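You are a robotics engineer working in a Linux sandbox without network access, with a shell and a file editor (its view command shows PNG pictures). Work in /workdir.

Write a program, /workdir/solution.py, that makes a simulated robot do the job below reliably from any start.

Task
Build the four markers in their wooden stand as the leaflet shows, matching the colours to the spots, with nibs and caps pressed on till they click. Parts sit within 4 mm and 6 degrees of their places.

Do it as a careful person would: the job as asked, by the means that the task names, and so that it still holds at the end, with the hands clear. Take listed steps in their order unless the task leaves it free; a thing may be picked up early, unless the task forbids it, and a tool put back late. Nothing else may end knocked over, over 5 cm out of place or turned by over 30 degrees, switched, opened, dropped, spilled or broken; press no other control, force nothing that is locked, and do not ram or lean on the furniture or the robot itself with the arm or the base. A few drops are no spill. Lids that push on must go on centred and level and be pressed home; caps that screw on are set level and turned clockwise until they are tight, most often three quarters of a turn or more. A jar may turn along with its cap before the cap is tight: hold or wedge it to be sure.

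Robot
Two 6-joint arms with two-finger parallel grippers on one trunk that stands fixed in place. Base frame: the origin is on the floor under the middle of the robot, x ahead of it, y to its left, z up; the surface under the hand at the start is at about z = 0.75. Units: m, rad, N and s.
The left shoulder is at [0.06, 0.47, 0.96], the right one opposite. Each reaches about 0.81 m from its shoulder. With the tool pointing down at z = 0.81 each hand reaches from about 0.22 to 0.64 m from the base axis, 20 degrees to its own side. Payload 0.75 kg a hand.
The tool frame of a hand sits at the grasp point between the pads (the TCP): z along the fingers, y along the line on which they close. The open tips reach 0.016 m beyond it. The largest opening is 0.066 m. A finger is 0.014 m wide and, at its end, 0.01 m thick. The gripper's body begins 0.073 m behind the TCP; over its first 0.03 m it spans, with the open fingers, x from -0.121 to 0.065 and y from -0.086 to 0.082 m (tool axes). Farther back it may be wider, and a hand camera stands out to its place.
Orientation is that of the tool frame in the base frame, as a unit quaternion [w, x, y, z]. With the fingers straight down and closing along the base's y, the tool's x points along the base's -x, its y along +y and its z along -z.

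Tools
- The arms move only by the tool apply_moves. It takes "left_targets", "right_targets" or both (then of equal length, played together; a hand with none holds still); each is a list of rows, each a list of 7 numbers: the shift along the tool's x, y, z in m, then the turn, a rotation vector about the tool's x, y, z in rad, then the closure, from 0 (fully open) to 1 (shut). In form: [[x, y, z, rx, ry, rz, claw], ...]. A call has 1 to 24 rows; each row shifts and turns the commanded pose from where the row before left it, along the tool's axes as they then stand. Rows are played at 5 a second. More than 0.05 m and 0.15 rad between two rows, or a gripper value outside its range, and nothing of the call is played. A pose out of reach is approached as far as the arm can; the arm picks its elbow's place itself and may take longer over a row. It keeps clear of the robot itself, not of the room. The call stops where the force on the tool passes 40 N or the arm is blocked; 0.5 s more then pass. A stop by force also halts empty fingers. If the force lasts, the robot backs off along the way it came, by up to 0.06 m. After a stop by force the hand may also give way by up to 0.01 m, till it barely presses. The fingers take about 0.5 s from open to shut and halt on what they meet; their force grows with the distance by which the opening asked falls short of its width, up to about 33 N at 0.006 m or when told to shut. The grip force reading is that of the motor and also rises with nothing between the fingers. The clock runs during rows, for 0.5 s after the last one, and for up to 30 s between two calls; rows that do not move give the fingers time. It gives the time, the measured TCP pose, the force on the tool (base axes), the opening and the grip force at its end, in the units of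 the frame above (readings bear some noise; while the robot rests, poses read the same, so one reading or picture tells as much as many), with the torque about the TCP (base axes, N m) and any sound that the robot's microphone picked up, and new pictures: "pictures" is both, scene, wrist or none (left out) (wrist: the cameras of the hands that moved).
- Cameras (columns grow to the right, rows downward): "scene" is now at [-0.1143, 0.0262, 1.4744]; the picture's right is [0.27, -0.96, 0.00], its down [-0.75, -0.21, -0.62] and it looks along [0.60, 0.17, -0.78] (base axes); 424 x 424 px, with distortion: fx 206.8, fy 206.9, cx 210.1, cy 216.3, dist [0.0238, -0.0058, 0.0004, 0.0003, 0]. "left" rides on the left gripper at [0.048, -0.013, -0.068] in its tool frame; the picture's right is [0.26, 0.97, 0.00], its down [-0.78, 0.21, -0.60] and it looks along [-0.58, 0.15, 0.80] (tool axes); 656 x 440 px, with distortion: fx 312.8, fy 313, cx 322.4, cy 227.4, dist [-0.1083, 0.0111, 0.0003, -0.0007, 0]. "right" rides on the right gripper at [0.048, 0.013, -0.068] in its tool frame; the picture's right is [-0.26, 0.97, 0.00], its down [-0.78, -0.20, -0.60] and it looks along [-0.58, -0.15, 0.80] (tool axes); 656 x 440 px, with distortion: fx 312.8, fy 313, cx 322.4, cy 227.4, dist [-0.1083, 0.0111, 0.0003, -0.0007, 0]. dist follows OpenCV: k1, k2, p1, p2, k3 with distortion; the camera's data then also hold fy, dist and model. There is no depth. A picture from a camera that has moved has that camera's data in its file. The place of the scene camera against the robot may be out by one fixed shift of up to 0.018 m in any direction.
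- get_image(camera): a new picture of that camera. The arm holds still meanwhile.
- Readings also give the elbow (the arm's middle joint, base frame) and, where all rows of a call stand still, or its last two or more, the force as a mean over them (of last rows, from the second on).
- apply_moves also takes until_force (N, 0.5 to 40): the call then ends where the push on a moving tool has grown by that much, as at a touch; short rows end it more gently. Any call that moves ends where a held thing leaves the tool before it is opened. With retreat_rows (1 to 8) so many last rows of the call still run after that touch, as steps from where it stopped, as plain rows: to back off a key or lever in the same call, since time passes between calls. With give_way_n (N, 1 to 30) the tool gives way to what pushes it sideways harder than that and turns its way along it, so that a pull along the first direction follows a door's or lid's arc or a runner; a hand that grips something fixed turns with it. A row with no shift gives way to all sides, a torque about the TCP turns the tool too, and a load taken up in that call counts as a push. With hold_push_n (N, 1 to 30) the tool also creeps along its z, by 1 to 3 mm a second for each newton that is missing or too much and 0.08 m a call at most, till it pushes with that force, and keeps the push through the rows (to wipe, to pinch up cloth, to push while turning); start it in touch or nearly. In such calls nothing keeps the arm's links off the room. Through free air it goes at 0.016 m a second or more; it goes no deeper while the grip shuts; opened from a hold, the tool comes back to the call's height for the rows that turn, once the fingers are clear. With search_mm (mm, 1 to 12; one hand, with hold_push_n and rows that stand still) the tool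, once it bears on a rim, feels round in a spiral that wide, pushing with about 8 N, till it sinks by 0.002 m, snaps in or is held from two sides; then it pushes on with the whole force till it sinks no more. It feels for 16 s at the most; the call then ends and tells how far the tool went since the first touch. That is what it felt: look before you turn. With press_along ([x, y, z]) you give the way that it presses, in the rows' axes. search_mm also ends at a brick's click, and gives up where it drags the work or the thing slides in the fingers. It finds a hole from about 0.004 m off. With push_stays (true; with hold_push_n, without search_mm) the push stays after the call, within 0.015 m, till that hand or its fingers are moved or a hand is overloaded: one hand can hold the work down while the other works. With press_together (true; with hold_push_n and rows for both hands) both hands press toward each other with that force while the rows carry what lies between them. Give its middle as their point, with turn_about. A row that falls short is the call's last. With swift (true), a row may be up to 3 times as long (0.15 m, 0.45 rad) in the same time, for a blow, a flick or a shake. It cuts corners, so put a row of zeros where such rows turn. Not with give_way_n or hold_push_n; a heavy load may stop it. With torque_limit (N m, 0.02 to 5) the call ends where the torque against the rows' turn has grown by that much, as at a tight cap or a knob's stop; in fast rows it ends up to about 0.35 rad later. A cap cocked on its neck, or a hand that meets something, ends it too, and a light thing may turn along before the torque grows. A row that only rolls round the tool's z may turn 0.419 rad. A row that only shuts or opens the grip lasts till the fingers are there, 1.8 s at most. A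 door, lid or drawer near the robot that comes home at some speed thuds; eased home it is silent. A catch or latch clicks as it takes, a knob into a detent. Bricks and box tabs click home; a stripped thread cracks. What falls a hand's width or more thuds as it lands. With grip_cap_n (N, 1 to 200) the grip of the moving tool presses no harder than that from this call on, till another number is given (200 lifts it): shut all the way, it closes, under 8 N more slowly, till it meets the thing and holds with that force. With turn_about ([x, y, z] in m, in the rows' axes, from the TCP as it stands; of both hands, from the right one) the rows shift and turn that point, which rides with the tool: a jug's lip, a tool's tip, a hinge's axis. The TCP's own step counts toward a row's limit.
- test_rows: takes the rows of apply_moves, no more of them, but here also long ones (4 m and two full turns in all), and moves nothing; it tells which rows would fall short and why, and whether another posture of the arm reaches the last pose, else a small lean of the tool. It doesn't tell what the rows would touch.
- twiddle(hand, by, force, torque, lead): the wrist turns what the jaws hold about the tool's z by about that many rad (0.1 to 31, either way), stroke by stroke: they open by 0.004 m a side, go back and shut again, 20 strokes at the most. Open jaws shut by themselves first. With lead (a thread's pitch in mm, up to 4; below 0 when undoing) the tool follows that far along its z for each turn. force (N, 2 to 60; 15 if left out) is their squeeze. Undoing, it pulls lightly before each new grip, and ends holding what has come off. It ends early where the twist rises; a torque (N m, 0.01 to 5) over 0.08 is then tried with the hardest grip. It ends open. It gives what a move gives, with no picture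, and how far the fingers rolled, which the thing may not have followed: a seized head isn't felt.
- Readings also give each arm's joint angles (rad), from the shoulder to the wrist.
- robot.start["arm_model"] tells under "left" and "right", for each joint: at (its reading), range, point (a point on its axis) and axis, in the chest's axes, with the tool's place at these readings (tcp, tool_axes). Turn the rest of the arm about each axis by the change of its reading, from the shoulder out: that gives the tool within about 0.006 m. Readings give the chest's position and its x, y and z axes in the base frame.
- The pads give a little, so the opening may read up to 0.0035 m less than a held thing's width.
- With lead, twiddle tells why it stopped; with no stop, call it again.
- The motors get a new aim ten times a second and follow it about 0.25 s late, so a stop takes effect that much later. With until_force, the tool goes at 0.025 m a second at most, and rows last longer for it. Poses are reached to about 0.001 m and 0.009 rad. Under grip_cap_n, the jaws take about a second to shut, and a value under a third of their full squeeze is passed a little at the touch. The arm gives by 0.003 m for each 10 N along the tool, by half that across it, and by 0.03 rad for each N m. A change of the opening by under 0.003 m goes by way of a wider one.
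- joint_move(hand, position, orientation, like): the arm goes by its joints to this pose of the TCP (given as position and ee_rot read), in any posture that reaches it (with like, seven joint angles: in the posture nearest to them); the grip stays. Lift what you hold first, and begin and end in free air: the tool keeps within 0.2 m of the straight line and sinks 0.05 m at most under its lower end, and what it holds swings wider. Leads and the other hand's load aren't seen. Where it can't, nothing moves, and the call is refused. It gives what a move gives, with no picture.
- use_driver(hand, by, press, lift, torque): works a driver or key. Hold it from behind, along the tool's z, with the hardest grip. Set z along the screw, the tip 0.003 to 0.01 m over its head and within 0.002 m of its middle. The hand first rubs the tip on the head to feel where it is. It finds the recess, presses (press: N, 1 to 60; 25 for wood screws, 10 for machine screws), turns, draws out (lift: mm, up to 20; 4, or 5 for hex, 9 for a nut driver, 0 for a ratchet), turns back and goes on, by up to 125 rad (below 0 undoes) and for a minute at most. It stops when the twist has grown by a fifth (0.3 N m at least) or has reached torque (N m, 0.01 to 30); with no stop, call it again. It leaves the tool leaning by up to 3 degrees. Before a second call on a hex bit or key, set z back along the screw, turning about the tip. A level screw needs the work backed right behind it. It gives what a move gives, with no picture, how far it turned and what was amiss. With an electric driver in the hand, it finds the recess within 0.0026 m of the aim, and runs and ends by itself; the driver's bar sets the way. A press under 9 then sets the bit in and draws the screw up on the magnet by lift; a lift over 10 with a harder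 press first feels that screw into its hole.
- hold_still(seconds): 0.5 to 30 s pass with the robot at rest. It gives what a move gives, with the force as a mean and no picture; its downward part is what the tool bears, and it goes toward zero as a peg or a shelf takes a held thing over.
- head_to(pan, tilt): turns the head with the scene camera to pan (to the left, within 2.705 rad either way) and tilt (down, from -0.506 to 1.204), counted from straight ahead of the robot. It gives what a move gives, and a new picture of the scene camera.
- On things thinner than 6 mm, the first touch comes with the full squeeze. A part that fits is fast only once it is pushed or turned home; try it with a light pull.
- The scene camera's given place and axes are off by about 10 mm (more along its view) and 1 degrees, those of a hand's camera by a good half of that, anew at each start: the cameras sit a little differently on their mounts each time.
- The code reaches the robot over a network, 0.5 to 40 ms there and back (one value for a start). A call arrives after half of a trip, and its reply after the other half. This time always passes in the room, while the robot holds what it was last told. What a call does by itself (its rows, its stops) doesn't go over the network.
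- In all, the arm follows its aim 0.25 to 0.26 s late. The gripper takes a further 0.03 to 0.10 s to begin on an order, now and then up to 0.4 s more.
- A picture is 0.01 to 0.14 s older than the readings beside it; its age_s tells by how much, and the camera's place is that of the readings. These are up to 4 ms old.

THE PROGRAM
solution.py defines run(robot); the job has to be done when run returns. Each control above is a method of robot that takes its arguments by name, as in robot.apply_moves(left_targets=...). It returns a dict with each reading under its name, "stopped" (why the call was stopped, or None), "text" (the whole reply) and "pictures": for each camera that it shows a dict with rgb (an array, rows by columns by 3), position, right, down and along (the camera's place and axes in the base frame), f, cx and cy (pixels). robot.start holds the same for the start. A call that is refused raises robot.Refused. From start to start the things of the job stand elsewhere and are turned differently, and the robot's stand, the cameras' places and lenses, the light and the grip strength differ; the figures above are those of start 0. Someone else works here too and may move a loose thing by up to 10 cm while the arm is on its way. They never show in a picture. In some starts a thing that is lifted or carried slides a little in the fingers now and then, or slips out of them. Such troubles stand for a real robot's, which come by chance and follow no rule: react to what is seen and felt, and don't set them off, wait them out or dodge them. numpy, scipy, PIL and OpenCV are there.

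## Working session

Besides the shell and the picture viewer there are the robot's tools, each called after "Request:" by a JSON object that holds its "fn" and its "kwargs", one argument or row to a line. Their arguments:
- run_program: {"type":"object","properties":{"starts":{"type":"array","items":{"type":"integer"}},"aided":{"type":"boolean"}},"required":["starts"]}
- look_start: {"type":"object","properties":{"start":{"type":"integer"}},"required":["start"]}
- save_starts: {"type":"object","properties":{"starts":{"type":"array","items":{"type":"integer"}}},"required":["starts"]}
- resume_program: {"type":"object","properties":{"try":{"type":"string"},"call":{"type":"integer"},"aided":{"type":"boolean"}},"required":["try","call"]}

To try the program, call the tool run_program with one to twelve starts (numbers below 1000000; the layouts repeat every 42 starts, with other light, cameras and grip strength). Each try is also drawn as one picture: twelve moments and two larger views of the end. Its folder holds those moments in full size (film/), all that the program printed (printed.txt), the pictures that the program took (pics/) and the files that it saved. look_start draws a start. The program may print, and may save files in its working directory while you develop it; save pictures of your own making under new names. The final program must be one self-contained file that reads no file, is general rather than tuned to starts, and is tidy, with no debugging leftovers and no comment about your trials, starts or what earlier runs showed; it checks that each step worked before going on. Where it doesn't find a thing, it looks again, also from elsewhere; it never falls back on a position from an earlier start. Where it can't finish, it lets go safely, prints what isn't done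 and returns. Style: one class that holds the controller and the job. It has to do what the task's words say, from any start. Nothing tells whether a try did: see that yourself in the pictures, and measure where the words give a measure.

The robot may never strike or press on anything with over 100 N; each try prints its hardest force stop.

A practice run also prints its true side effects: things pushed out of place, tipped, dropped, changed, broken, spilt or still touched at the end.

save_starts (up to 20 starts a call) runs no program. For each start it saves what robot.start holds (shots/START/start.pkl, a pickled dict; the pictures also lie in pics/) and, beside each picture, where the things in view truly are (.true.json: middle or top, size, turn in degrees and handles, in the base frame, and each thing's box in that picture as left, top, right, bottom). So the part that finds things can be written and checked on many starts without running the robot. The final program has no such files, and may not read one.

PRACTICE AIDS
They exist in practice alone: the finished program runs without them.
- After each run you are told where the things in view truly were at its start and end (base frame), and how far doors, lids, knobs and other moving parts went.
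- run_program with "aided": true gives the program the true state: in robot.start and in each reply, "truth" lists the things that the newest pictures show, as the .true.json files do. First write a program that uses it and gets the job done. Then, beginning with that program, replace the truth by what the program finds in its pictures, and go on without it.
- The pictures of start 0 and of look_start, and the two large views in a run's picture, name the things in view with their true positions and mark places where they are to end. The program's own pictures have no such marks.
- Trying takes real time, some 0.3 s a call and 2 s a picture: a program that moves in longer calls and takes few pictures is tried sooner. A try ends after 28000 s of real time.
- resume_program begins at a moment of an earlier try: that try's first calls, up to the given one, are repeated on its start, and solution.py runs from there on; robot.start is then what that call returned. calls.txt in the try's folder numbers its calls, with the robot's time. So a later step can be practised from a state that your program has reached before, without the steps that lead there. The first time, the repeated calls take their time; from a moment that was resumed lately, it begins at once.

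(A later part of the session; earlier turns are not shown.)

```bash
cd /workdir; cat src/d_move.py src/e_job.py
```

```text
    # -------------------------------------------------------------------------------------- moving

    def reading_for(self, arm, T, near):
        """The joint readings at which the tool truly has the pose T."""
        q = joints_for(arm.side, T, near)
        if np.isnan(q).any():
            raise Setback(f"the {arm.side} arm cannot reach there")
        return q - self.joint_error(arm, chain(arm.side, q).load)

    def command_for(self, arm, q):
        """The command that brings the joints to rest at q, coming the way of their heading."""
        return q - joint_lag(chain(arm.side, q).load, arm.heading) - np.where(arm.heading > 0, *arm.trim)

    def play(self, arm, commands, **options):
        """Plays joint commands as rows. Returns the last reply."""
        rows, closure = [], 1 - arm.opening / FULL_OPENING
        for command in commands:
            whole = step_between(chain(arm.side, arm.command).T, chain(arm.side, command).T)
            count = int(max(norm(whole[:3]) / 0.04, norm(whole[3:]) / 0.12)) + 1
            poses = [chain(arm.side, q).T for q in np.linspace(arm.command, command, count + 1)]
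            rows += [[*step_between(A, B).tolist(), closure] for A, B in zip(poses, poses[1:])]
            arm.command = command
        for first in range(0, len(rows), 24):
            reply = self.robot.apply_moves(**{arm.side + "_targets": rows[first:first + 24]}, **options)
            self.read(reply)
            if reply["stopped"]:
                arm.command = self.command_for(arm, arm.q)
                break
        return reply

    def set_opening(self, arm, opening):
        arm.opening = min(opening, FULL_OPENING)
        return self.play(arm, [arm.command] * 2)

    def drive(self, arm, goal, pace=15 * MM, free=True, **options):
        """Moves the tool straight to goal, pace at a row. In free air it learns from its miss."""
        start, q, command, commands = arm.T, arm.q, arm.command, []
        step, moved = step_between(start, goal), np.zeros(6, bool)
        count = int(max(norm(step[:3]), norm(step[3:]) / 5) / pace) + 1
        for share in np.arange(1, count + 1) / count:
            aim = self.reading_for(arm, start @ motion(step * share), q)
            moves = abs(aim - q) > 1.1e-3
            turning = moves & (np.sign(aim - q) != arm.heading)
            arm.heading = np.where(moves, np.sign(aim - q), arm.heading)
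            if turning.any():
                command = np.where(turning, self.command_for(arm, q), command)
                commands.append(command)
            q, moved = np.where(moves, aim, q), moved | moves
            command = np.where(moves, self.command_for(arm, q), command)
            commands.append(command)
        reply = self.play(arm, commands + [command] * 2, **options)
        if free and not reply["stopped"]:
            arm.trim += 0.75 * (arm.q - q) * moved * np.where([arm.heading > 0, arm.heading < 0], 1, 0.4)
        return reply

    def settle(self, arm, goal, point=np.zeros(3), within=0.8 * MM):
        """Drives to goal until a point of the tool is there."""
        for _ in range(4):
            miss = apply(arm.T, point) - apply(goal, point)
            if norm(miss * [1, 1, 0.5]) < within and norm(step_between(arm.T, goal)[3:]) < 0.7 * DEG:
                break
            self.drive(arm, goal)

    def swing(self, arm, q):
        """Moves by the joints to the readings q."""
        arm.heading = np.where(q > arm.q, 1, -1)
        arm.trim[:] = 0
        arm.command = self.command_for(arm, q)
        T = chain(arm.side, arm.command).T
        reply = self.robot.joint_move(
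            hand=arm.side, position=T[:3, 3].tolist(),
            orientation=np.roll(Rotation.from_matrix(T[:3, :3]).as_quat(), 1).tolist(),
            like=np.insert(arm.command * JOINT_SIGNS[arm.side], 2, 0).tolist())
        self.read(reply)
        return reply

    def above(self, arm, T, level):
        """T lifted to a level and drawn in toward the shoulder as far as the reach requires."""
        T = raised(T, max(level - T[2, 3], 0))
        for _ in range(40):
            if joints_for(arm.side, T)[2] > 0.5:
                break
            inward = (SHOULDER[arm.side] - T[:3, 3] + HAND * T[:3, 2]) * [1, 1, 0]
            T = pose(inward * 5 * MM / norm(inward)) @ T
        return T

    def travel(self, arm, goal):
        """Brings the tool to goal by the lowest way that leads over everything."""
        for level in np.arange(0.88, 1.2, 0.03):
            start, end = self.above(arm, arm.T, level), self.above(arm, goal, level)
            way = np.linspace(joints_for(arm.side, start, arm.q), joints_for(arm.side, end), 13)
            poses = np.array([chain(arm.side, q).T for q in way])
            if self.clearance(self.hand_balls(arm), poses).min() > 22 * MM:
                break
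        else:
            raise Setback("no free way")
        if norm(step_between(arm.T, start)[:3]) > 4 * MM:
            self.drive(arm, start, 25 * MM)
        self.swing(arm, self.reading_for(arm, end, way[-1]))
        if norm(step_between(end, goal)[:3]) > 4 * MM:
            self.drive(arm, goal, 20 * MM)

    def use(self, arm):
        """Parks the other arm at its own side."""
        other = self.arms[arm is self.arms[0]]
        outward = np.sign(SHOULDER[other.side][1])
        parked = pose([0.3, 0.62 * outward, 1.1], tool_axes(0.5 * outward, 0))
        if other.T[1, 3] * outward < 0.55:
            self.travel(other, parked)

    # ------------------------------------------------------------------------------------ planning

    def hand_balls(self, arm):
        balls = gripper_balls(arm.side, round(arm.opening, 3))
        if arm.held:
            part = part_balls(arm.held.kind)
            balls = np.vstack([balls, np.c_[apply(arm.held.base, part[:, :3]), part[:, 3]]])
        return balls

    def clearance(self, balls, poses, ignore=None):
        """For each pose, the least gap between the balls and the things on the bench.

        Fingertips have to come close to whatever a part rests on, so those count as 3 mm lower.
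        """
        centres, radii = apply(poses, balls[:, :3]), balls[:, 3]
        gaps = centres[..., 2] - TABLE + 3 * MM
        for thing in self.solids():
            if thing.parent in self.arms or thing is ignore:
                continue
            offsets = centres - apply(thing.T, thing.shape.middle)
            close = np.einsum("...i,...i", offsets, offsets) < (thing.shape.radius + radii + 25 * MM) ** 2
            local = apply(inv(thing.T), centres[close])
            gap = np.min([(local @ walls[:, :3].T - walls[:, 3]).max(1) for walls in thing.shape.solids], 0)
            gaps[close] = np.minimum(gaps[close], gap + 3 * MM * (thing.kind in ("rack", "tray")))
        return (gaps - radii).min(-1)

    def merit(self, arm, poses, opening, lift, ignore):
        """How well the arm can work at each pose and up to lift above it: 1 at best."""
        low = joints_for(arm.side, poses)
        Q = np.stack([low, joints_for(arm.side, raised(poses, lift), low)])
        wrist = norm((poses[..., :3, 3] - HAND * poses[..., :3, 2] - SHOULDER[arm.side])[..., :2], axis=-1)
        elbow, bend = Q[..., 2].min(0), np.min(Q[..., 4] * np.sign(low[..., 4]), 0)
        room = np.minimum(Q - JOINT_RANGE[0], JOINT_RANGE[1] - Q).min((0, -1))
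        margin = np.min([(elbow - 0.45) / 0.3, (bend - 0.12) / 0.25, room / 0.15 - 0.5, (wrist - 0.14) / 0.05], 0)
        fit = margin > 0
        gap = self.clearance(gripper_balls(arm.side, round(opening, 3)), poses[fit], ignore)
        margin[fit] = np.minimum(margin[fit], (gap - 2 * MM) / (6 * MM))
        comfort = np.minimum(margin, 1) - 0.08 * abs(low[..., 3]) - 0.15 * ramp(elbow, 1.3, 0.5)
        return np.where(margin > 0, comfort, -np.inf)

    def best_turns(self, arm, part, poses, grip, opening, lift):
        """For a part at each pose, the merit and the angle of the best turn of a grip about its axis."""
        spins = np.arange(0, 360, 90 if part.kind == "barrel" else 15) * DEG
        from_above = np.arctan2(-poses[:, 2, 1], -poses[:, 2, 0])
        if part.kind == "barrel":
            from_above = np.round(from_above / (90 * DEG)) * 90 * DEG
        spins = np.where(poses[:, 2, 2, None] > 0.5, spins, from_above[:, None])
        turns = np.tile(np.eye(4), (*spins.shape, 1, 1))
        turns[..., :3, :3] = Rotation.from_rotvec(spins.reshape(-1, 1) * UP).as_matrix().reshape(*spins.shape, 3, 3)
        merits = self.merit(arm, poses[:, None] @ turns @ grip, opening, lift, part)
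        return merits.max(1), spins[range(len(poses)), merits.argmax(1)]

    def plan_moves(self, part, sources, seats):
        """The best way to take a part from each source pose to each seat; one of the two is single."""
        width, count = 2 * RADIUS[part.kind], max(len(sources), len(seats))
        plans = [Record(merit=-np.inf)] * count
        targets, entry = np.array([seat.T for seat in seats]), seats[0].entry
        for arm, (tilt, height, depth) in product(self.arms, GRIPS[part.kind]):
            grip = pose(height * MM * UP, tool_axes(0, tilt * DEG)) @ pose([-2 * MM, 0, -depth * MM])
            cost = abs(tilt - 25) / 90 if entry else 0
            takings = [(opening, *self.best_turns(arm, part, sources, grip, opening, LIFT[part.kind]))
                       for opening in (width + 16 * MM, width + 10 * MM)]
            if max(merits.max() for _, merits, _ in takings) == -np.inf:
                continue
            settings = [(drop, *self.best_turns(arm, part, raised(targets, drop), grip, width + 8 * MM,
                                                entry + 12 * MM - drop)) for drop in seats[0].drops]
            for (opening, taking, spins), (drop, setting, turns) in product(takings, settings):
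                merits = taking + setting - cost - 8 * drop + 30 * (opening - width - 16 * MM)
                for k in np.flatnonzero(merits > [plan.merit for plan in plans]):
                    i, j = k % len(sources), k % len(seats)
                    plans[k] = Record(merit=merits[k], arm=arm, opening=opening, seat=seats[j], drop=drop, tilt=tilt, height=height,
                                      grip=upright(yaw=spins[i]) @ grip, axes=(targets[j] @ upright(yaw=turns[j]) @ grip)[:3, :3])
        return plans

    def resting_places(self, part):
        """Groups of places where a part can wait for another grip or for the other hand."""
        x = self.rack.T[0, 3] + np.arange(-0.08, 0.13, 0.03)
        spots = [np.array([*xy, TABLE]) for xy in product(x, np.arange(self.rack.T[1, 3], self.tray.T[1, 3] + 0.1, 0.03))]
        groups = {"lying": [upright(spot + RADIUS[part.kind] * UP, yaw * DEG) @ motion([0, 0, 0, np.pi / 2, 0, 0])
                            @ pose(-LENGTH[part.kind] / 2 * UP) for spot in spots for yaw in range(0, 360, 45)],
                  "standing": [upright(spot, yaw * DEG) for spot in spots for yaw in ((0, 30, 60) if part.kind == "barrel" else [0])]}
        out = {}
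        for name, poses in groups.items():
            poses = np.array(poses)
            free = self.clearance(part_balls(part.kind), raised(poses, 20 * MM), part) > 15 * MM
            free &= self.clearance(part_balls(part.kind) - [0, 0, 0, 0], raised(poses, 5 * MM), part) > 7 * MM
            out[name] = [Record(parent=None, base=T, T=T, entry=0, drops=[MM]) for T in poses[free]]
        if part.kind in RACK_ROWS:
            x, z = RACK_ROWS[part.kind]
            bases = [pose([x, y, z]) for y in RACK_COLUMNS]
            out["rack"] = [Record(parent=self.rack, base=base, T=self.rack.T @ base, entry=24.7 * MM - z, drops=[MM]) for base in bases
                           if not any(norm((other.T - self.rack.T @ base)[:3, 3]) < 0.02 for other in self.parts if not other.lost)]
        return out

    # ------------------------------------------------------------------------------------- the job

    def view_from_above(self, arm, target, yaw=0.0, tilt=0.0, height=0.27):
        """Looks at a point of the table through the open fingers."""
        axes = tool_axes(yaw, tilt)
        sight = axes @ [-0.36, -CAMERA_MOUNT[arm.side][1] * 9, 0.92]
        place = np.r_[target[:2], TABLE] + sight * height / sight[2]
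        self.travel(arm, self.above(arm, pose(place, axes), 0))
        self.play(arm, [arm.command] * 2)
        return self.look(arm)

    def add_part(self, kind, colour, parent=None, base=np.eye(4), deviations=np.zeros(6)):
        part = self.add_frame(kind, parent, base, deviations, SHAPES[kind], colour)
        part.lost, part.home = parent is None, None
        self.parts.append(part)
        self.refresh()
        return part

    def discover(self, view):
        """Searches a picture for whatever of the kit is still unknown."""
        for block in (self.stand, self.rack):
            if block.lost:
                self.find(view, block)
        if not self.stand.lost and self.hole_colours is None:
            self.hole_colours = self.read_colours(view, apply(self.stand.T, SPOTS + MM * UP))
        if not self.rack.lost and len(self.parts) == 4:
            colours = {kind: self.read_colours(view, apply(self.rack.T, [[x, y, z + 0.8 * LENGTH[kind]]
                                                                         for y in RACK_COLUMNS]))
                       for kind, (x, z) in RACK_ROWS.items()} | {"nib": [DARK] * 4}
            if all(colours.values()):
                for kind, (x, z) in RACK_ROWS.items():
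                    for y, colour in zip(RACK_COLUMNS, colours[kind]):
                        self.add_part(kind, colour, self.rack, pose([x, y, z]), spread(0.4, 0.8, 0.1, 0))
        if not self.stand.lost:
            for part in self.parts:
                if part.lost:
                    self.find(view, part)

    def kit_known(self):
        return self.hole_colours and len(self.parts) == 16 and not any(part.lost for part in self.parts)

    def survey(self):
        """Finds the kit, and learns the errors of both arms from several views of it."""
        self.stand, self.rack = (self.add_frame(kind, None, pose(), np.zeros(6), SHAPES[kind])
                                 for kind in ("stand", "rack"))
        self.stand.lost = self.rack.lost = True
        for colour in range(4):
            self.add_part("barrel", colour)
        left, right = self.arms
        for arm in self.arms:
            arm.command = arm.q
            self.swing(arm, joints_for(arm.side, raised(arm.T, max(1.1 - arm.T[2, 3], 0))))
        for x in (0.42, 0.34, 0.5, 0.38, 0.46):
            for arm, ys in ((right, (-0.13,)), (left, (0.12, 0.36))):
                self.use(arm)
                for y in ys:
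                    view = self.view_from_above(arm, [x, y], height=0.3)
                    for finger in arm.fingers:
                        finger.seen = finger.seen or self.follow(view, finger)
                    self.discover(view)
            if self.kit_known():
                break
        else:
            raise Setback("the kit was not found")
        for arm, thing in ((right, self.rack), (left, self.stand)):
            self.use(arm)
            bearing = np.arctan2(*(thing.T[:3, 3] - SHOULDER[arm.side])[1::-1])
            for swerve, tilt in ((35, 20), (-35, 20), (0, -10)):
                self.view_from_above(arm, thing.T[:3, 3], bearing + swerve * DEG, tilt * DEG, 0.21)
        barrels = np.array([apply(part.T, part.shape.middle) for part in self.parts[:4]])
        self.tray = self.add_frame("tray", None, pose([*barrels[:, :2].mean(0), TABLE]), np.zeros(6),
                                   wooden_block(55, np.ptp(barrels[:, 1]) / 2 / MM + 35, 15))
        self.refresh()

    def seat_of(self, kind, hole):
        """Where a part belongs: the frame that bears it, its pose there, and its way in."""
        low, high = SEATS[kind]
        if kind == "barrel":
            parent, base = self.stand, pose(HOLES[hole] * [1, 1, 0])
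        else:
            parent, base = self.barrel_of(hole), pose(low * UP)
        return Record(parent=parent, base=base, T=parent.T @ base, entry=high - low, drops=np.array(DROPS[kind]) * MM)

    def barrel_of(self, hole):
        return self.parts[self.hole_colours[hole]]

    def pick(self, part, plan):
        arm = plan.arm
        self.use(arm)
        if arm.opening < FULL_OPENING:
            self.set_opening(arm, FULL_OPENING)
        top = max(apply(part.T, [0 * UP, LENGTH[part.kind] * UP])[:, 2]) + RADIUS[part.kind] * (part.T[2, 2] < 0.5)
        over = top + 35 * MM - (part.T @ plan.grip)[2, 3]
        self.travel(arm, self.above(arm, raised(part.T @ plan.grip, over), 0))
        arm.opening = plan.opening
        self.drive(arm, self.above(arm, raised(part.T @ plan.grip, over - 10 * MM), 0))
        self.look(arm)
        if not part.seen:
            raise Setback("the part is not where it was")
        self.drive(arm, raised(part.T @ plan.grip, 12 * MM))
        self.look(arm)
        self.drive(arm, part.T @ plan.grip, 6 * MM)
        self.settle(arm, part.T @ plan.grip)
        self.set_opening(arm, 0)
        if not -4 * MM < arm.width - 2 * RADIUS[part.kind] < 2 * MM:
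            raise Setback("the fingers did not close on the part")
        self.take_hold(arm, part)
        self.drive(arm, raised(arm.T, plan.lift), 6 * MM)
        self.look(arm)

    def take_hold(self, arm, part):
        """The pads centre the part between them and turn it flat against themselves."""
        T = inv(arm.T) @ part.T
        axis = T[:3, 2] * [1, 0, 1] / norm(T[:3, 2] * [1, 0, 1])
        across = np.array([0.0, 1.0, 0.0])
        held = pose(T[:3, 3] * [1, 0, 1], np.c_[np.cross(across, axis), across, axis])
        arm.held = part
        pivot = pose(-(axis @ held[:3, 3]) * UP)
        self.put(part, arm, held, np.zeros(6))
        M = adjoint(pivot)
        self.covariance[np.ix_(part.slots, part.slots)] = M @ np.diag(
            np.array([0.7 * MM, 0.3 * MM, 0.7 * MM, 0.7 * DEG, 1.2 * DEG, 0.5 * DEG]) ** 2) @ M.T

    def tool_over(self, arm, seat, facing, height):
        """The tool's pose that holds its part at a height over a seat, facing about that way."""
        part, T = arm.held, seat.parent.T @ seat.base
        forward = inv(part.base)[:3, :3] @ [-1, 0, 1]
        spin = facing - yaw_of(T) - np.arctan2(forward[1], forward[0])
        if part.kind == "barrel":
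            spin = np.round(spin / (90 * DEG)) * 90 * DEG
        return T @ upright(height * UP, spin) @ inv(part.base)

    def height_over(self, part, seat):
        return (inv(seat.parent.T @ seat.base) @ part.T)[2, 3]

    def insert(self, part, seat, plan):
        arm = plan.arm

        def goal(height):
            return self.tool_over(arm, seat, plan.facing, height)

        self.travel(arm, self.above(arm, goal(seat.entry + 25 * MM), 0))
        self.unsettle(part, 0.5, 0.7)
        self.drive(arm, goal(seat.entry + 12 * MM))
        self.look(arm)
        self.drive(arm, goal(seat.entry + 4 * MM), 5 * MM)
        self.look(arm)
        self.settle(arm, goal(seat.entry + 3 * MM), part.base[:3, 3], 0.6 * MM)
        self.drive(arm, goal(seat.entry - 7 * MM), 3 * MM, free=False)
        if self.height_over(part, seat) > seat.entry - 4 * MM:
            raise Setback("the part did not go in")
        self.drive(arm, goal(plan.drop + (3 * MM if plan.drop == 0 else 0)), 5 * MM, free=False)
        if plan.drop == 0:
            self.press(arm, goal)
        self.set_opening(arm, 2 * RADIUS[part.kind] + 10 * MM)
        arm.held = None
        spin = yaw_of(inv(seat.parent.T) @ part.T)
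        self.put(part, seat.parent, seat.base @ upright(yaw=np.round(spin / (90 * DEG)) * 90 * DEG),
                 spread(0.4, 1, 2, 1) if part.kind == "barrel" else spread(0.2, 0.3, 3, 0))
        self.unsettle(self.stand, 1, 0.5)
        self.drive(arm, self.above(arm, raised(arm.T, max(LENGTH[part.kind] - plan.height * MM - plan.drop, 0) + 28 * MM), 0), 10 * MM)
        self.look(arm)

    def press(self, arm, goal):
        pass

    def build(self, kinds=("barrel", "cartridge", "nib", "cap")):
        for kind in kinds:
            holes = list(range(4))
            while holes:
                options = []
                for hole in holes:
                    for part in self.parts:
                        if part.kind == kind and part.home is None and part.colour in (DARK, self.hole_colours[hole]):
                            plan = self.plan_move(part, self.seat_of(kind, hole), self.arms)
                            if plan:
                                options.append((plan, part, hole))
                if not options:
                    raise Setback("no plan")
                plan, part, hole = max(options, key=lambda option: option[0].merit)
                self.pick(part, plan)
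                self.insert(part, self.seat_of(kind, hole), plan)
                part.home = hole
                holes.remove(hole)


def run(robot):
    builder = MarkerBuilder(robot)
    builder.survey()
    builder.build()
```

View /workdir/start0/pics/000_left.png

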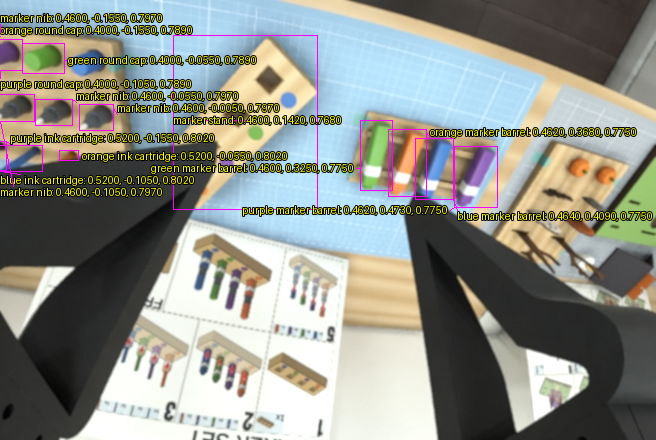

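```bash
cd /workdir; ls dev runs; cat dev/plan1.py; sed -n 1,80p dev/off1.py; cat mont.py crop.py; cat shots/0/pics/*left.true.json | head -c 2500
```

```text
dev:
G.pkl
base.py
cams.pkl
fing.py
geo.py
leaf.py
leaf2.py
mk.sh
off1.py
off2.py
off3.py
off4.py
off5.py
plan1.py
show.py
t1.py
t2.py
t3.py
t4.py
vis.py

runs:
002_start1
005_start4
006_start4
007_start4
008_start5
009_start5
009_start9
010_start9
import pickle,sys,time
exec(''.join(open('/workdir/src/'+f).read() for f in('a_head.py','b_filter.py','c_see.py','d_move.py','e_job.py')))
LAY=pickle.load(open('/workdir/lay.pkl','rb'))
def truth_pose(t):
    R=turn(UP*t['yaw']*DEG)
    if t['name'].endswith('barrel') and t['tilt']>45: R=R@turn([-np.pi/2,0,0])
    return pose(np.array(t['centre'])-R[:,2]*t['size'][2]/2,R)
def world(s):
    B=MarkerBuilder(Record(start=pickle.load(open(f'/workdir/shots/{s}/start.pkl','rb')))); T={t['name']:truth_pose(t) for t in LAY[s]}
    B.stand=B.add_frame('stand',None,T['marker stand'],np.zeros(6),SHAPES['stand'])
    nb=np.array([truth_pose(t)[:2,3] for t in LAY[s] if t['name'].endswith('nib')]); B.rack=B.add_frame('rack',None,pose([nb[0,0],nb[:,1].min()+.075,.75]),np.zeros(6),SHAPES['rack'])
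    for c in range(4): B.add_part('barrel',c,None,T[COLOUR_NAMES[c]+' marker barrel']).lost=False
    for kind,cols in dict(cap=(0,1,2,3),nib=[DARK]*4,cartridge=(1,3,0,2)).items():
        for y,c in zip(RACK_COLUMNS,cols): B.add_part(kind,c,B.rack,pose([RACK_ROWS[kind][0],y,RACK_ROWS[kind][1]]))
    B.hole_colours=(0,1,2,3)
    barrels=np.array([apply(p.T,p.shape.middle) for p in B.parts[:4]])
    B.tray=B.add_frame("tray",None,pose([*barrels[:,:2].mean(0),TABLE]),np.zeros(6),wooden_block(55,np.ptp(barrels[:,1])/2/MM+35,15)); B.refresh()
    st=B.robot.start; arm=B.arms[0]; v=make_view(st['pictures']['left']); v.camera=arm.camera; [B.match(v,f) for f in arm.fingers]
    for rep in range(2): [B.match(v,f) for f in [B.stand,B.rack]+B.parts[:4]]
    v.eye=arm.camera.T; sv=make_view(st['pictures']['scene']); p=st['pictures']['scene']; sv.eye=pose(p['position'],np.c_[p['right'],p['down'],p['along']])
    B.find_leaflet([v,v,v,sv]); B.v=v
    return B

if __name__=='__main__':
  for s in map(int,sys.argv[1:]):
    B=world(s); out=['lf%.0f'%((B.leaflet.T[0,3]-B.rack.T[0,3])*1000)]; t0=time.time()
    f=lambda p:'%s%d'%(p.arm.side[0],p.tilt)
    for kind in("barrel","cartridge","nib","cap"):
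        holes=list(range(4)); out.append('|')
        while holes:
            O=[]
            for hole in holes:
                cand=[p for p in B.parts if p.kind==kind and p.home is None and p.colour in(DARK,hole)]
                O+=[(p,part,hole) for p,part in zip(B.plan_moves(cand[0],np.array([c.T for c in cand]),[B.seat_of(kind,hole)]) if len(cand)==1 else [B.plan_moves(c,c.T[None],[B.seat_of(kind,hole)])[0] for c in cand],cand)]
            ok=[o for o in O if o[0].merit>.4]
            plan,part,hole=max(ok,key=lambda o:norm((B.seat_of(kind,o[2]).T[:3,3]-SHOULDER['left'])[:2])) if ok and kind=='barrel' else max(O,key=lambda o:o[0].merit)
            seat=B.seat_of(kind,hole); t='%s:%.1f'%(f(plan),plan.merit) if plan.merit>-9 else '--'
            if plan.merit<.4:
                for name,S in B.resting_places(part).items():
                    if not S or (kind=='cartridge' and name=='standing') or (kind in('nib','cap') and name=='lying'): continue
                    a=B.plan_moves(part,part.T[None],S); k=[i for i,p in enumerate(a) if p.merit>0]
                    if not k: t+='(%s-)'%name[0]; continue
                    b=B.plan_moves(part,np.array([S[i].T for i in k]),[seat]); p,q=max(zip([a[i] for i in k],b),key=lambda x:x[0].merit+x[1].merit)
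                    t+='(%s %s>%s %.1f,%.1f)'%(name[0],f(p),f(q),p.merit,q.merit) if q.merit>-9 else '(%s--)'%name[0]
            if plan.merit<.4 or kind=='barrel': out.append(t)
            B.put(part,seat.parent,seat.base,np.zeros(6)); part.home=hole; holes.remove(hole)
    print('%2d'%s,' '.join(out),'%.0fs'%(time.time()-t0),flush=True)
import pickle,sys,time
exec(open('/workdir/src/a_head.py').read()+open('/workdir/src/b_filter.py').read())
np.set_printoptions(precision=1,suppress=True,linewidth=200,formatter={'float':'{:6.1f}'.format})
LAY=pickle.load(open('/workdir/lay.pkl','rb'))
def truth_pose(t):
    R=turn(UP*t['yaw']*DEG)
    if t['name'].endswith('barrel') and t['tilt']>45: R=R@turn([-np.pi/2,0,0])
    return pose(np.array(t['centre'])-R[:,2]*t['size'][2]/2,R)
def draw(B,view,sc=2):
    im=cv2.resize((view.image*255).astype(np.uint8),None,fx=sc,fy=sc,interpolation=cv2.INTER_CUBIC)
    for t in B.solids():
        if t.kind=='finger':
            if t.parent is not view.camera.parent: continue
            g=np.mgrid[0:656:6,0:440:6].reshape(2,-1).T; f=cv2.undistortPoints(g.astype(float)[:,None],view.lens,view.dist)[:,0]
            for p in g[hidden(view.camera.T[:3,3],apply(view.camera.T,np.c_[f,np.ones(len(f))]),[t])]: cv2.circle(im,tuple(int(x) for x in p*sc),1,(0,120,255),-1)
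        e=visible_edges(view,view.camera.T,t,B.solids())
        if not len(e.points): continue
        find_edges(view,e,3); _,w,_=edge_errors(view,inv(view.camera.T)@t.T,e,.8)
        for p,k in zip(e.pixels,w): cv2.circle(im,tuple(int(round(x)) for x in (p+.5)*sc-.5),1,(0,255,0) if k>.5 else (255,0,0),-1)
    return im
if __name__=='__main__':
  for s in (5,9):
    L=pickle.load(open(f'/workdir/runs/009_start{s}/log.pkl','rb')); st=pickle.load(open(f'/workdir/shots/{s}/start.pkl','rb'))
    B=MarkerBuilder(Record(start=st))
    for arm in B.arms:
        v=make_view(st['pictures'][arm.side]); v.camera=arm.camera
        print([B.match(v,f) for f in arm.fingers],step_between(motion(CAMERA_MOUNT[arm.side]),arm.camera.base)*1000)
    T=LAY[s]; m=np.median([truth_pose(t)[:3,3] for t in T if t['name'].endswith('nib')],0)
    rack=B.add_frame('rack',None,pose([m[0],m[1],.75]),spread(10,.05,.1,3),SHAPES['rack']); things=[rack]
    for t in T:
        k=t['name'].split()[-1]; c=t['name'].split()[0]; c=COLOUR_NAMES.index(c) if c in COLOUR_NAMES else DARK
        P=truth_pose(t); f=B.add_frame(k,*( (rack,inv(rack.base)@P,spread(.4,.7,.1)) if k in RACK_ROWS else (None,P,spread(10,.05,.1,3) if k=='stand' else np.array([3e-3,1e-4,3e-3,.005,.03,.005]))),SHAPES[k],c); f.P=P
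        things.insert(1 if k=='stand' else len(things),f)
    B.refresh(); n=0
    for e in L:
        if e['tag']!='pic': continue
        B.read(e['m']); h,pic=list(e['m']['pictures'].items())[0]; arm=[a for a in B.arms if a.side==h][0]
        t0=time.time(); v=make_view(pic); v.camera=arm.camera; T0=arm.camera.T.copy()
        r=[B.match(v,f) for f in things]
        print(h[0],' '.join(' -' if x is None else '%2d'%(x*99) for x in r),'jump',step_between(T0,arm.camera.T)*1000,'%.1fs'%(time.time()-t0))
        n+=1
        if n==8 and s==9: cv2.imwrite('/tmp/m.png',draw(B,v)[...,::-1])
    for arm in B.arms: print(B.state[arm.offsets]*1000,B.state[arm.flex]*1000,step_between(motion(CAMERA_MOUNT[arm.side]),arm.camera.base)*1000)
    for f in things[1:8]: print(f.kind,(apply(f.T,f.shape.middle)-apply(f.P,f.shape.middle))*1000)
import sys
from PIL import Image, ImageDraw
# usage: mont.py out cols scale rot files...
out,cols,sc,rot=sys.argv[1],int(sys.argv[2]),float(sys.argv[3]),int(sys.argv[4])
ims=[]
for f in sys.argv[5:]:
    im=Image.open(f).convert('RGB')
    if rot: im=im.rotate(rot,expand=True)
    im=im.resize((int(im.width*sc),int(im.height*sc)),Image.LANCZOS)
    ImageDraw.Draw(im).text((3,3),f.split('/')[-1],fill=(255,0,0))
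    ims.append(im)
w=max(i.width for i in ims);h=max(i.height for i in ims)
W=Image.new('RGB',(w*cols,h*((len(ims)+cols-1)//cols)))
for i,im in enumerate(ims): W.paste(im,((i%cols)*w,(i//cols)*h))
W.save(out)
import sys
from PIL import Image, ImageDraw
# crop.py out cols scale file:x0,y0,x1,y1 ...
out,cols,sc=sys.argv[1],int(sys.argv[2]),float(sys.argv[3]); ims=[]
for a in sys.argv[4:]:
    f,b=a.split(':'); b=[int(x) for x in b.split(',')]
    im=Image.open(f).convert('RGB').crop(b); im=im.resize((int(im.width*sc),int(im.height*sc)),Image.BICUBIC); ims.append(im)
w=max(i.width for i in ims);h=max(i.height for i in ims)
W=Image.new('RGB',(w*cols,h*((len(ims)+cols-1)//cols)))
for i,im in enumerate(ims): W.paste(im,((i%cols)*w,(i//cols)*h))
W.save(out)
{"time_s": 0.0, "things": [{"name": "marker stand", "centre": [0.46, 0.142, 0.768], "size": [0.22, 0.075, 0.036], "yaw": 144.0, "tilt": 0, "foot_top_z": [0.75, 0.786], "box": [173, 35, 317, 209]}, {"name": "orange marker barrel", "centre": [0.462, 0.368, 0.775], "size": [0.02, 0.02, 0.088], "yaw": -89.0, "tilt": 90, "foot_top_z": [0.765, 0.785], "box": [388, 129, 426, 196]}, {"name": "orange ink cartridge", "centre": [0.52, -0.055, 0.802], "size": [0.01, 0.01, 0.094], "yaw": -90.0, "tilt": 0, "foot_top_z": [0.755, 0.849], "box": [59, 150, 78, 160]}, {"name": "purple marker barrel", "centre": [0.462, 0.473, 0.775], "size": [0.02, 0.02, 0.088], "yaw": -87.0, "tilt": 90, "foot_top_z": [0.765, 0.785], "box": [454, 146, 497, 207]}, {"name": "purple ink cartridge", "centre": [0.52, -0.155, 0.802], "size": [0.01, 0.01, 0.094], "yaw": -90.0, "tilt": 0, "foot_top_z": [0.755, 0.849], "box": [-36, 141, 6, 170]}, {"name": "green marker barrel", "centre": [0.46, 0.325, 0.775], "size": [0.02, 0.02, 0.088], "yaw": -86.0, "tilt": 90, "foot_top_z":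 [0.765, 0.785], "box": [360, 120, 392, 190]}, {"name": "green ink cartridge", "centre": [0.52, -0.005, 0.802], "size": [0.01, 0.01, 0.094], "yaw": -90.0, "tilt": 0, "foot_top_z": [0.755, 0.849]}, {"name": "blue marker barrel", "centre": [0.464, 0.409, 0.775], "size": [0.02, 0.02, 0.088], "yaw": -87.0, "tilt": 90, "foot_top_z": [0.765, 0.785], "box": [415, 138, 453, 199]}, {"name": "blue ink cartridge", "centre": [0.52, -0.105, 0.802], "size": [0.01, 0.01, 0.094], "yaw": -90.0, "tilt": 0, "foot_top_z": [0.755, 0.849], "box": [-2, 145, 42, 171]}, {"name": "marker nib", "centre": [0.46, -0.005, 0.797], "size": [0.02, 0.02, 0.054], "yaw": -90.0, "tilt": 0, "foot_top_z": [0.77, 0.824], "box": [79, 104, 113, 130]}, {"name": "orange round cap", "centre": [0.4, -0.155, 0.789], "size": [0.02, 0.02, 0.038], "yaw": -90.0, "tilt": 0, "foot_top_z": [0.77, 0.808], "box": [-26, 42, -18, 58]}, {"name": "marker nib", "centre": [0.46, -0.055, 0.797], "size": [0.02, 0.02, 0.054], "yaw": -90.0, "tilt": 0, "foot_top_z": [0.77, 0.824], "box": [35, 99, 72, 125]}, {"name": "purple round cap", "centre": [0.4, -0.105, 0.789], "size": [0.02, 0.02, 0.038], "yaw": -90.0, "tilt": 0, "foot_top_z": [0.77, 0.808], "box": [-22, 39, 22, 70]}, {"name": "marker nib", "centre": [0.46, -0.105, 0.797], "size": [0.02, 0.02, 0.054], "yaw": -90.0, "tilt": 0, "foot_top_z": [0.77, 0.824], "box": [-8, 94, 34, 121]}, {"name": "green round cap", "centre": [0.4, -0.055, 0.789]
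```

```bash
cd /workdir; head -20 runs/010_start9/calls.txt; ls runs/010_start9; cat dev/t4.py | head -60; python - <<'E'
import pickle
st=pickle.load(open('shots/0/start.pkl','rb')); print(st.keys())
L=pickle.load(open('runs/009_start9/log.pkl','rb')); print(L[0].keys()); print({k:v for k,v in L[0]['m'].items() if k!='pictures'})
E
```

```text
1 2.7 s joint_move
2 4.0 s joint_move
3 5.4 s apply_moves
4 6.9 s apply_moves
5 8.4 s apply_moves
6 10.0 s apply_moves
7 11.5 s apply_moves
8 13.3 s apply_moves
9 14.9 s joint_move
10 15.9 s hold_still
11 15.9 s get_image
12 17.8 s joint_move
13 18.8 s hold_still
14 18.8 s get_image
15 20.1 s joint_move
16 21.1 s hold_still
17 21.1 s get_image
18 22.7 s joint_move
calls.txt
film
film.png
log.pkl
pics
printed.txt
solution.py
from base import *
np.set_printoptions(precision=2,suppress=True,linewidth=200)
def feats(h,q):
    p,R,J,el,w=fk(h,q,True); o=SH[h]; ax=J[3:].T; pt=[o,o,el,w,w,w]; g=np.array([0,0,-1.])
    pts=[el,w,w+R[:,2]*.1,w+R[:,2]*.1+R[:,0]*.1]; first=[2,3,6,6]
    return np.array([[np.cross(P-pt[j],g)@ax[j]*(j<f) for P,f in zip(pts,first)] for j in range(6)])
if __name__=='__main__':
  for run in ('009_start5','009_start9'):
    L=pickle.load(open(f'../runs/{run}/log.pkl','rb'))
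    for h in SH:
        X=[];pc=None;pq=None
        for i,e in enumerate(L):
            m=e['m']; q=readq(h,m); c=best_ik(h,*e['cmd'][h])
            if c is None or abs(c-q).max()>.1: continue
            if pc is not None and abs(c-pc).max()>1e-6:
                q=readq(h,L[min(i+1,len(L)-1)]['m'])
                X.append((q-c,c-pc,feats(h,q),q))
            pc=c
        print(run,h,len(X))
        for j in (1,2,4):
            r=sorted([(x[2][j]@[1.2,1.0,.9,0],np.sign(x[1][j]),x[0][j]*1000) for x in X if abs(x[1][j])>.06])
            for s in(-1,1): print(' j',j,s,' '.join('%.2f:%.0f'%(a,c) for a,b,c in r if b==s))
        for j in (0,3,5):
            r=sorted([(x[2][j]@[1.2,1.0,1.0,-.1],np.sign(x[1][j]),x[0][j]*1000) for x in X if abs(x[1][j])>.06])
            for s in(-1,1): print(' j',j,s,' '.join('%.0f:%.0f'%(a*1000,c) for a,b,c in r if b==s))
dict_keys(['stopped', 'text', 't', 'left_position', 'left_ee_rot', 'left_force', 'left_ft_torque', 'left_width', 'left_grasp_force', 'left_joint angles', 'left_elbow', 'right_position', 'right_ee_rot', 'right_force', 'right_ft_torque', 'right_width', 'right_grasp_force', 'right_joint angles', 'right_elbow', 'chest position', 'chest axes', 'head pan, tilt', 'pictures'])
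dict_keys(['m', 'cmd', 'tag'])
{'stopped': None, 'text': 't: 2.1\nleft_position: [0.3015, 0.1857, 1.0854]\nleft_ee_rot: [-0.002, 0.0, 1.0, 0.003]\nleft_force: [-0.9, 1.3, -1.8]\nleft_ft_torque: [-0.07, 0.0, -0.02]\nleft_width: 0.066\nleft_grasp_force: 0.0\nleft_joint angles: [0.866, 0.059, 0.0, 1.414, 0.0, 1.679, 0.866]\nleft_elbow: [0.1123, 0.412, 1.2555]\nright_position: [0.3009, -0.3479, 0.9931]\nright_ee_rot: [-0.015, -0.176, 0.984, -0.006]\nright_force: [11.2, 5.5, 3.7]\nright_ft_torque: [-0.19, 0.22, 0.01]\nright_width: 0.066\nright_grasp_force: 0.0\nright_joint angles: [0.466, -0.246, 0.0, 2.061, -0.002, 1.36, 0.113]\nright_elbow: [0.0433, -0.4778, 1.2627]\nchest position: [-0.001, -0.0, 0.9598]\nchest axes: [[1.0, 0.0, 0.0], [0.0, 1.0, 0.0], [0.0, 0.0, 1.0]]\nhead pan, tilt: [0.304, 1.012]', 't': 2.1, 'left_position': [0.3015, 0.1857, 1.0854], 'left_ee_rot': [-0.002, 0.0, 1.0, 0.003], 'left_force': [-0.9, 1.3, -1.8], 'left_ft_torque': [-0.07, 0.0, -0.02], 'left_width': 0.066, 'left_grasp_force': 0.0, 'left_joint angles': [0.866, 0.059, 0.0, 1.414, 0.0, 1.679, 0.866], 'left_elbow': [0.1123, 0.412, 1.2555], 'right_position': [0.3009, -0.3479, 0.9931], 'right_ee_rot': [-0.015, -0.176, 0.984, -0.006], 'right_force': [11.2, 5.5, 3.7], 'right_ft_torque': [-0.19, 0.22, 0.01], 'right_width': 0.066, 'right_grasp_force': 0.0, 'right_joint angles': [0.466, -0.246, 0.0, 2.061, -0.002, 1.36, 0.113], 'right_elbow': [0.0433, -0.4778, 1.2627], 'chest position': [-0.001, -0.0, 0.9598], 'chest axes': [[1.0, 0.0, 0.0], [0.0, 1.0, 0.0], [0.0, 0.0, 1.0]], 'head pan, tilt': [0.304, 1.012], 'truth': [{'name': 'marker stand', 'centre': [0.394, 0.144, 0.768], 'size': [0.22, 0.075, 0.036], 'yaw': 28.0, 'tilt': 0, 'foot_top_z': [0.75, 0.786]}, {'name': 'orange marker barrel', 'centre': [0.362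, 0.375, 0.775], 'size': [0.02, 0.02, 0.088], 'yaw': -90.0, 'tilt': 90, 'foot_top_z': [0.765, 0.785]}, {'name': 'orange ink cartridge', 'centre': [0.42, -0.055, 0.802], 'size': [0.01, 0.01, 0.094], 'yaw': -90.0, 'tilt': 0, 'foot_top_z': [0.755, 0.849]}, {'name': 'purple marker barrel', 'centre': [0.362, 0.475, 0.775], 'size': [0.02, 0.02, 0.088], 'yaw': -90.0, 'tilt': 90, 'foot_top_z': [0.765, 0.785]}, {'name': 'purple ink cartridge', 'centre': [0.42, -0.155, 0.802], 'size': [0.01, 0.01, 0.094], 'yaw': -90.0, 'tilt': 0, 'foot_top_z': [0.755, 0.849]}, {'name': 'green marker barrel', 'centre': [0.356, 0.33, 0.775], 'size': [0.02, 0.02, 0.088], 'yaw': -93.0, 'tilt': 90, 'foot_top_z': [0.765, 0.785]}, {'name': 'green ink cartridge', 'centre': [0.42, -0.005, 0.802], 'size': [0.01, 0.01, 0.094], 'yaw': -90.0, 'tilt': 0, 'foot_top_z': [0.755, 0.849]}, {'name': 'blue marker barrel', 'centre': [0.357, 0.416, 0.775], 'size': [0.02, 0.02, 0.088], 'yaw': -94.0, 'tilt': 90, 'foot_top_z': [0.765, 0.785]}, {'name': 'blue ink cartridge', 'centre': [0.42, -0.105, 0.802], 'size': [0.01, 0.01, 0.094], 'yaw': -90.0, 'tilt': 0, 'foot_top_z': [0.755, 0.849]}, {'name': 'marker nib', 'centre': [0.36, -0.005, 0.797], 'size': [0.02, 0.02, 0.054], 'yaw': -90.0, 'tilt': 0, 'foot_top_z': [0.77, 0.824]}, {'name': 'orange round cap', 'centre': [0.3, -0.155, 0.789], 'size': [0.02, 0.02, 0.038], 'yaw': -90.0, 'tilt': 0, 'foot_top_z': [0.77, 0.808]}, {'name': 'marker nib', 'centre': [0.36, -0.055, 0.797], 'size': [0.02, 0.02, 0.054], 'yaw': -90.0, 'tilt': 0, 'foot_top_z': [0.77, 0.824]}, {'name': 'purple round cap', 'centre': [0.3, -0.105, 0.789], 'size': [0.02, 0.02, 0.038], 'yaw': -90.0, 'tilt': 0, 'foot_top_z': [0.77, 0.808]}, {'name': 'marker nib', 'centre': [0.36, -0.105, 0.797], 'size': [0.02, 0.02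, 0.054], 'yaw': -90.0, 'tilt': 0, 'foot_top_z': [0.77, 0.824]}, {'name': 'green round cap', 'centre': [0.3, -0.055, 0.789], 'size': [0.02, 0.02, 0.038], 'yaw': -90.0, 'tilt': 0, 'foot_top_z': [0.77, 0.808]}, {'name': 'marker nib', 'centre': [0.36, -0.155, 0.797], 'size': [0.02, 0.02, 0.054], 'yaw': -90.0, 'tilt': 0, 'foot_top_z': [0.77, 0.824]}], 'arm_model': {'left': {'at': [0.86551, 0.05864, 0.0, 1.41407, 0.0, 1.67848, 0.86481], 'range': [[-3.05433, 3.05433], [-1.81514, 1.22173], [0.0, 0.0], [0.03491, 3.10669], [-3.05433, 3.05433], [-1.8326, 2.19911], [-3.05433, 3.05433]], 'point': [[0.06, 0.47, -0.048], [0.06, 0.47, 0.0], [0.06, 0.47, 0.0], [0.1099, 0.4114, 0.296], [0.2389, 0.2598, 0.3156], [0.3035, 0.184, 0.3254], [0.3028, 0.1848, 0.2207]], 'axis': [[0.0, 0.0, -1.0], [0.7614, 0.6483, 0.0], [0.0, 0.0, 0.0], [0.7614, 0.6483, 0.0], [-0.6451, 0.7578, -0.0981], [0.7614, 0.6483, 0.0001], [0.0061, -0.0073, 1.0]], 'slides': [False, False, False, False, False, False, False], 'tcp': [0.3023, 0.1855, 0.1257], 'tool_axes': [[-1.0, -0.0002, 0.0053], [-0.0002, 1.0, 0.0073], [-0.0053, 0.0073, -1.0]]}, 'right': {'at': [1.08699, 0.50946, 0.0, 0.83828, 0.0007, 1.80607, 1.08542], 'range': [[-3.05433, 3.05433], [-1.81514, 1.22173], [0.0, 0.0], [0.03491, 3.10669], [-3.05433, 3.05433], [-1.8326, 2.19911], [-3.05433, 3.05433]], 'point': [[0.06, -0.47, -0.0481], [0.06, -0.47, 0.0], [0.06, -0.47, 0.0], [0.1522, -0.2945, 0.2329], [0.243, -0.1218, 0.2771], [0.2883, -0.0355, 0.2992], [0.2877, -0.0366, 0.1945]], 'axis': [[0.0, 0.0, 1.0], [-0.8852, 0.4652, 0.0], [0.0, 0.0, 0.0], [-0.8852, 0.4652, 0.0], [0.4537, 0.8633, 0.2212], [-0.8853, 0.4651, 0.0006], [-0.0062, -0.0106, -0.9999]], 'slides': [False, False, False, False, False, False, False], 'tcp': [0.2872, -0.0376, 0.0995], 'tool_axes': [[-1.0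, -0.0008, 0.0054], [-0.0008, 0.9999, -0.0106], [-0.0054, -0.0106, -0.9999]]}}}
```

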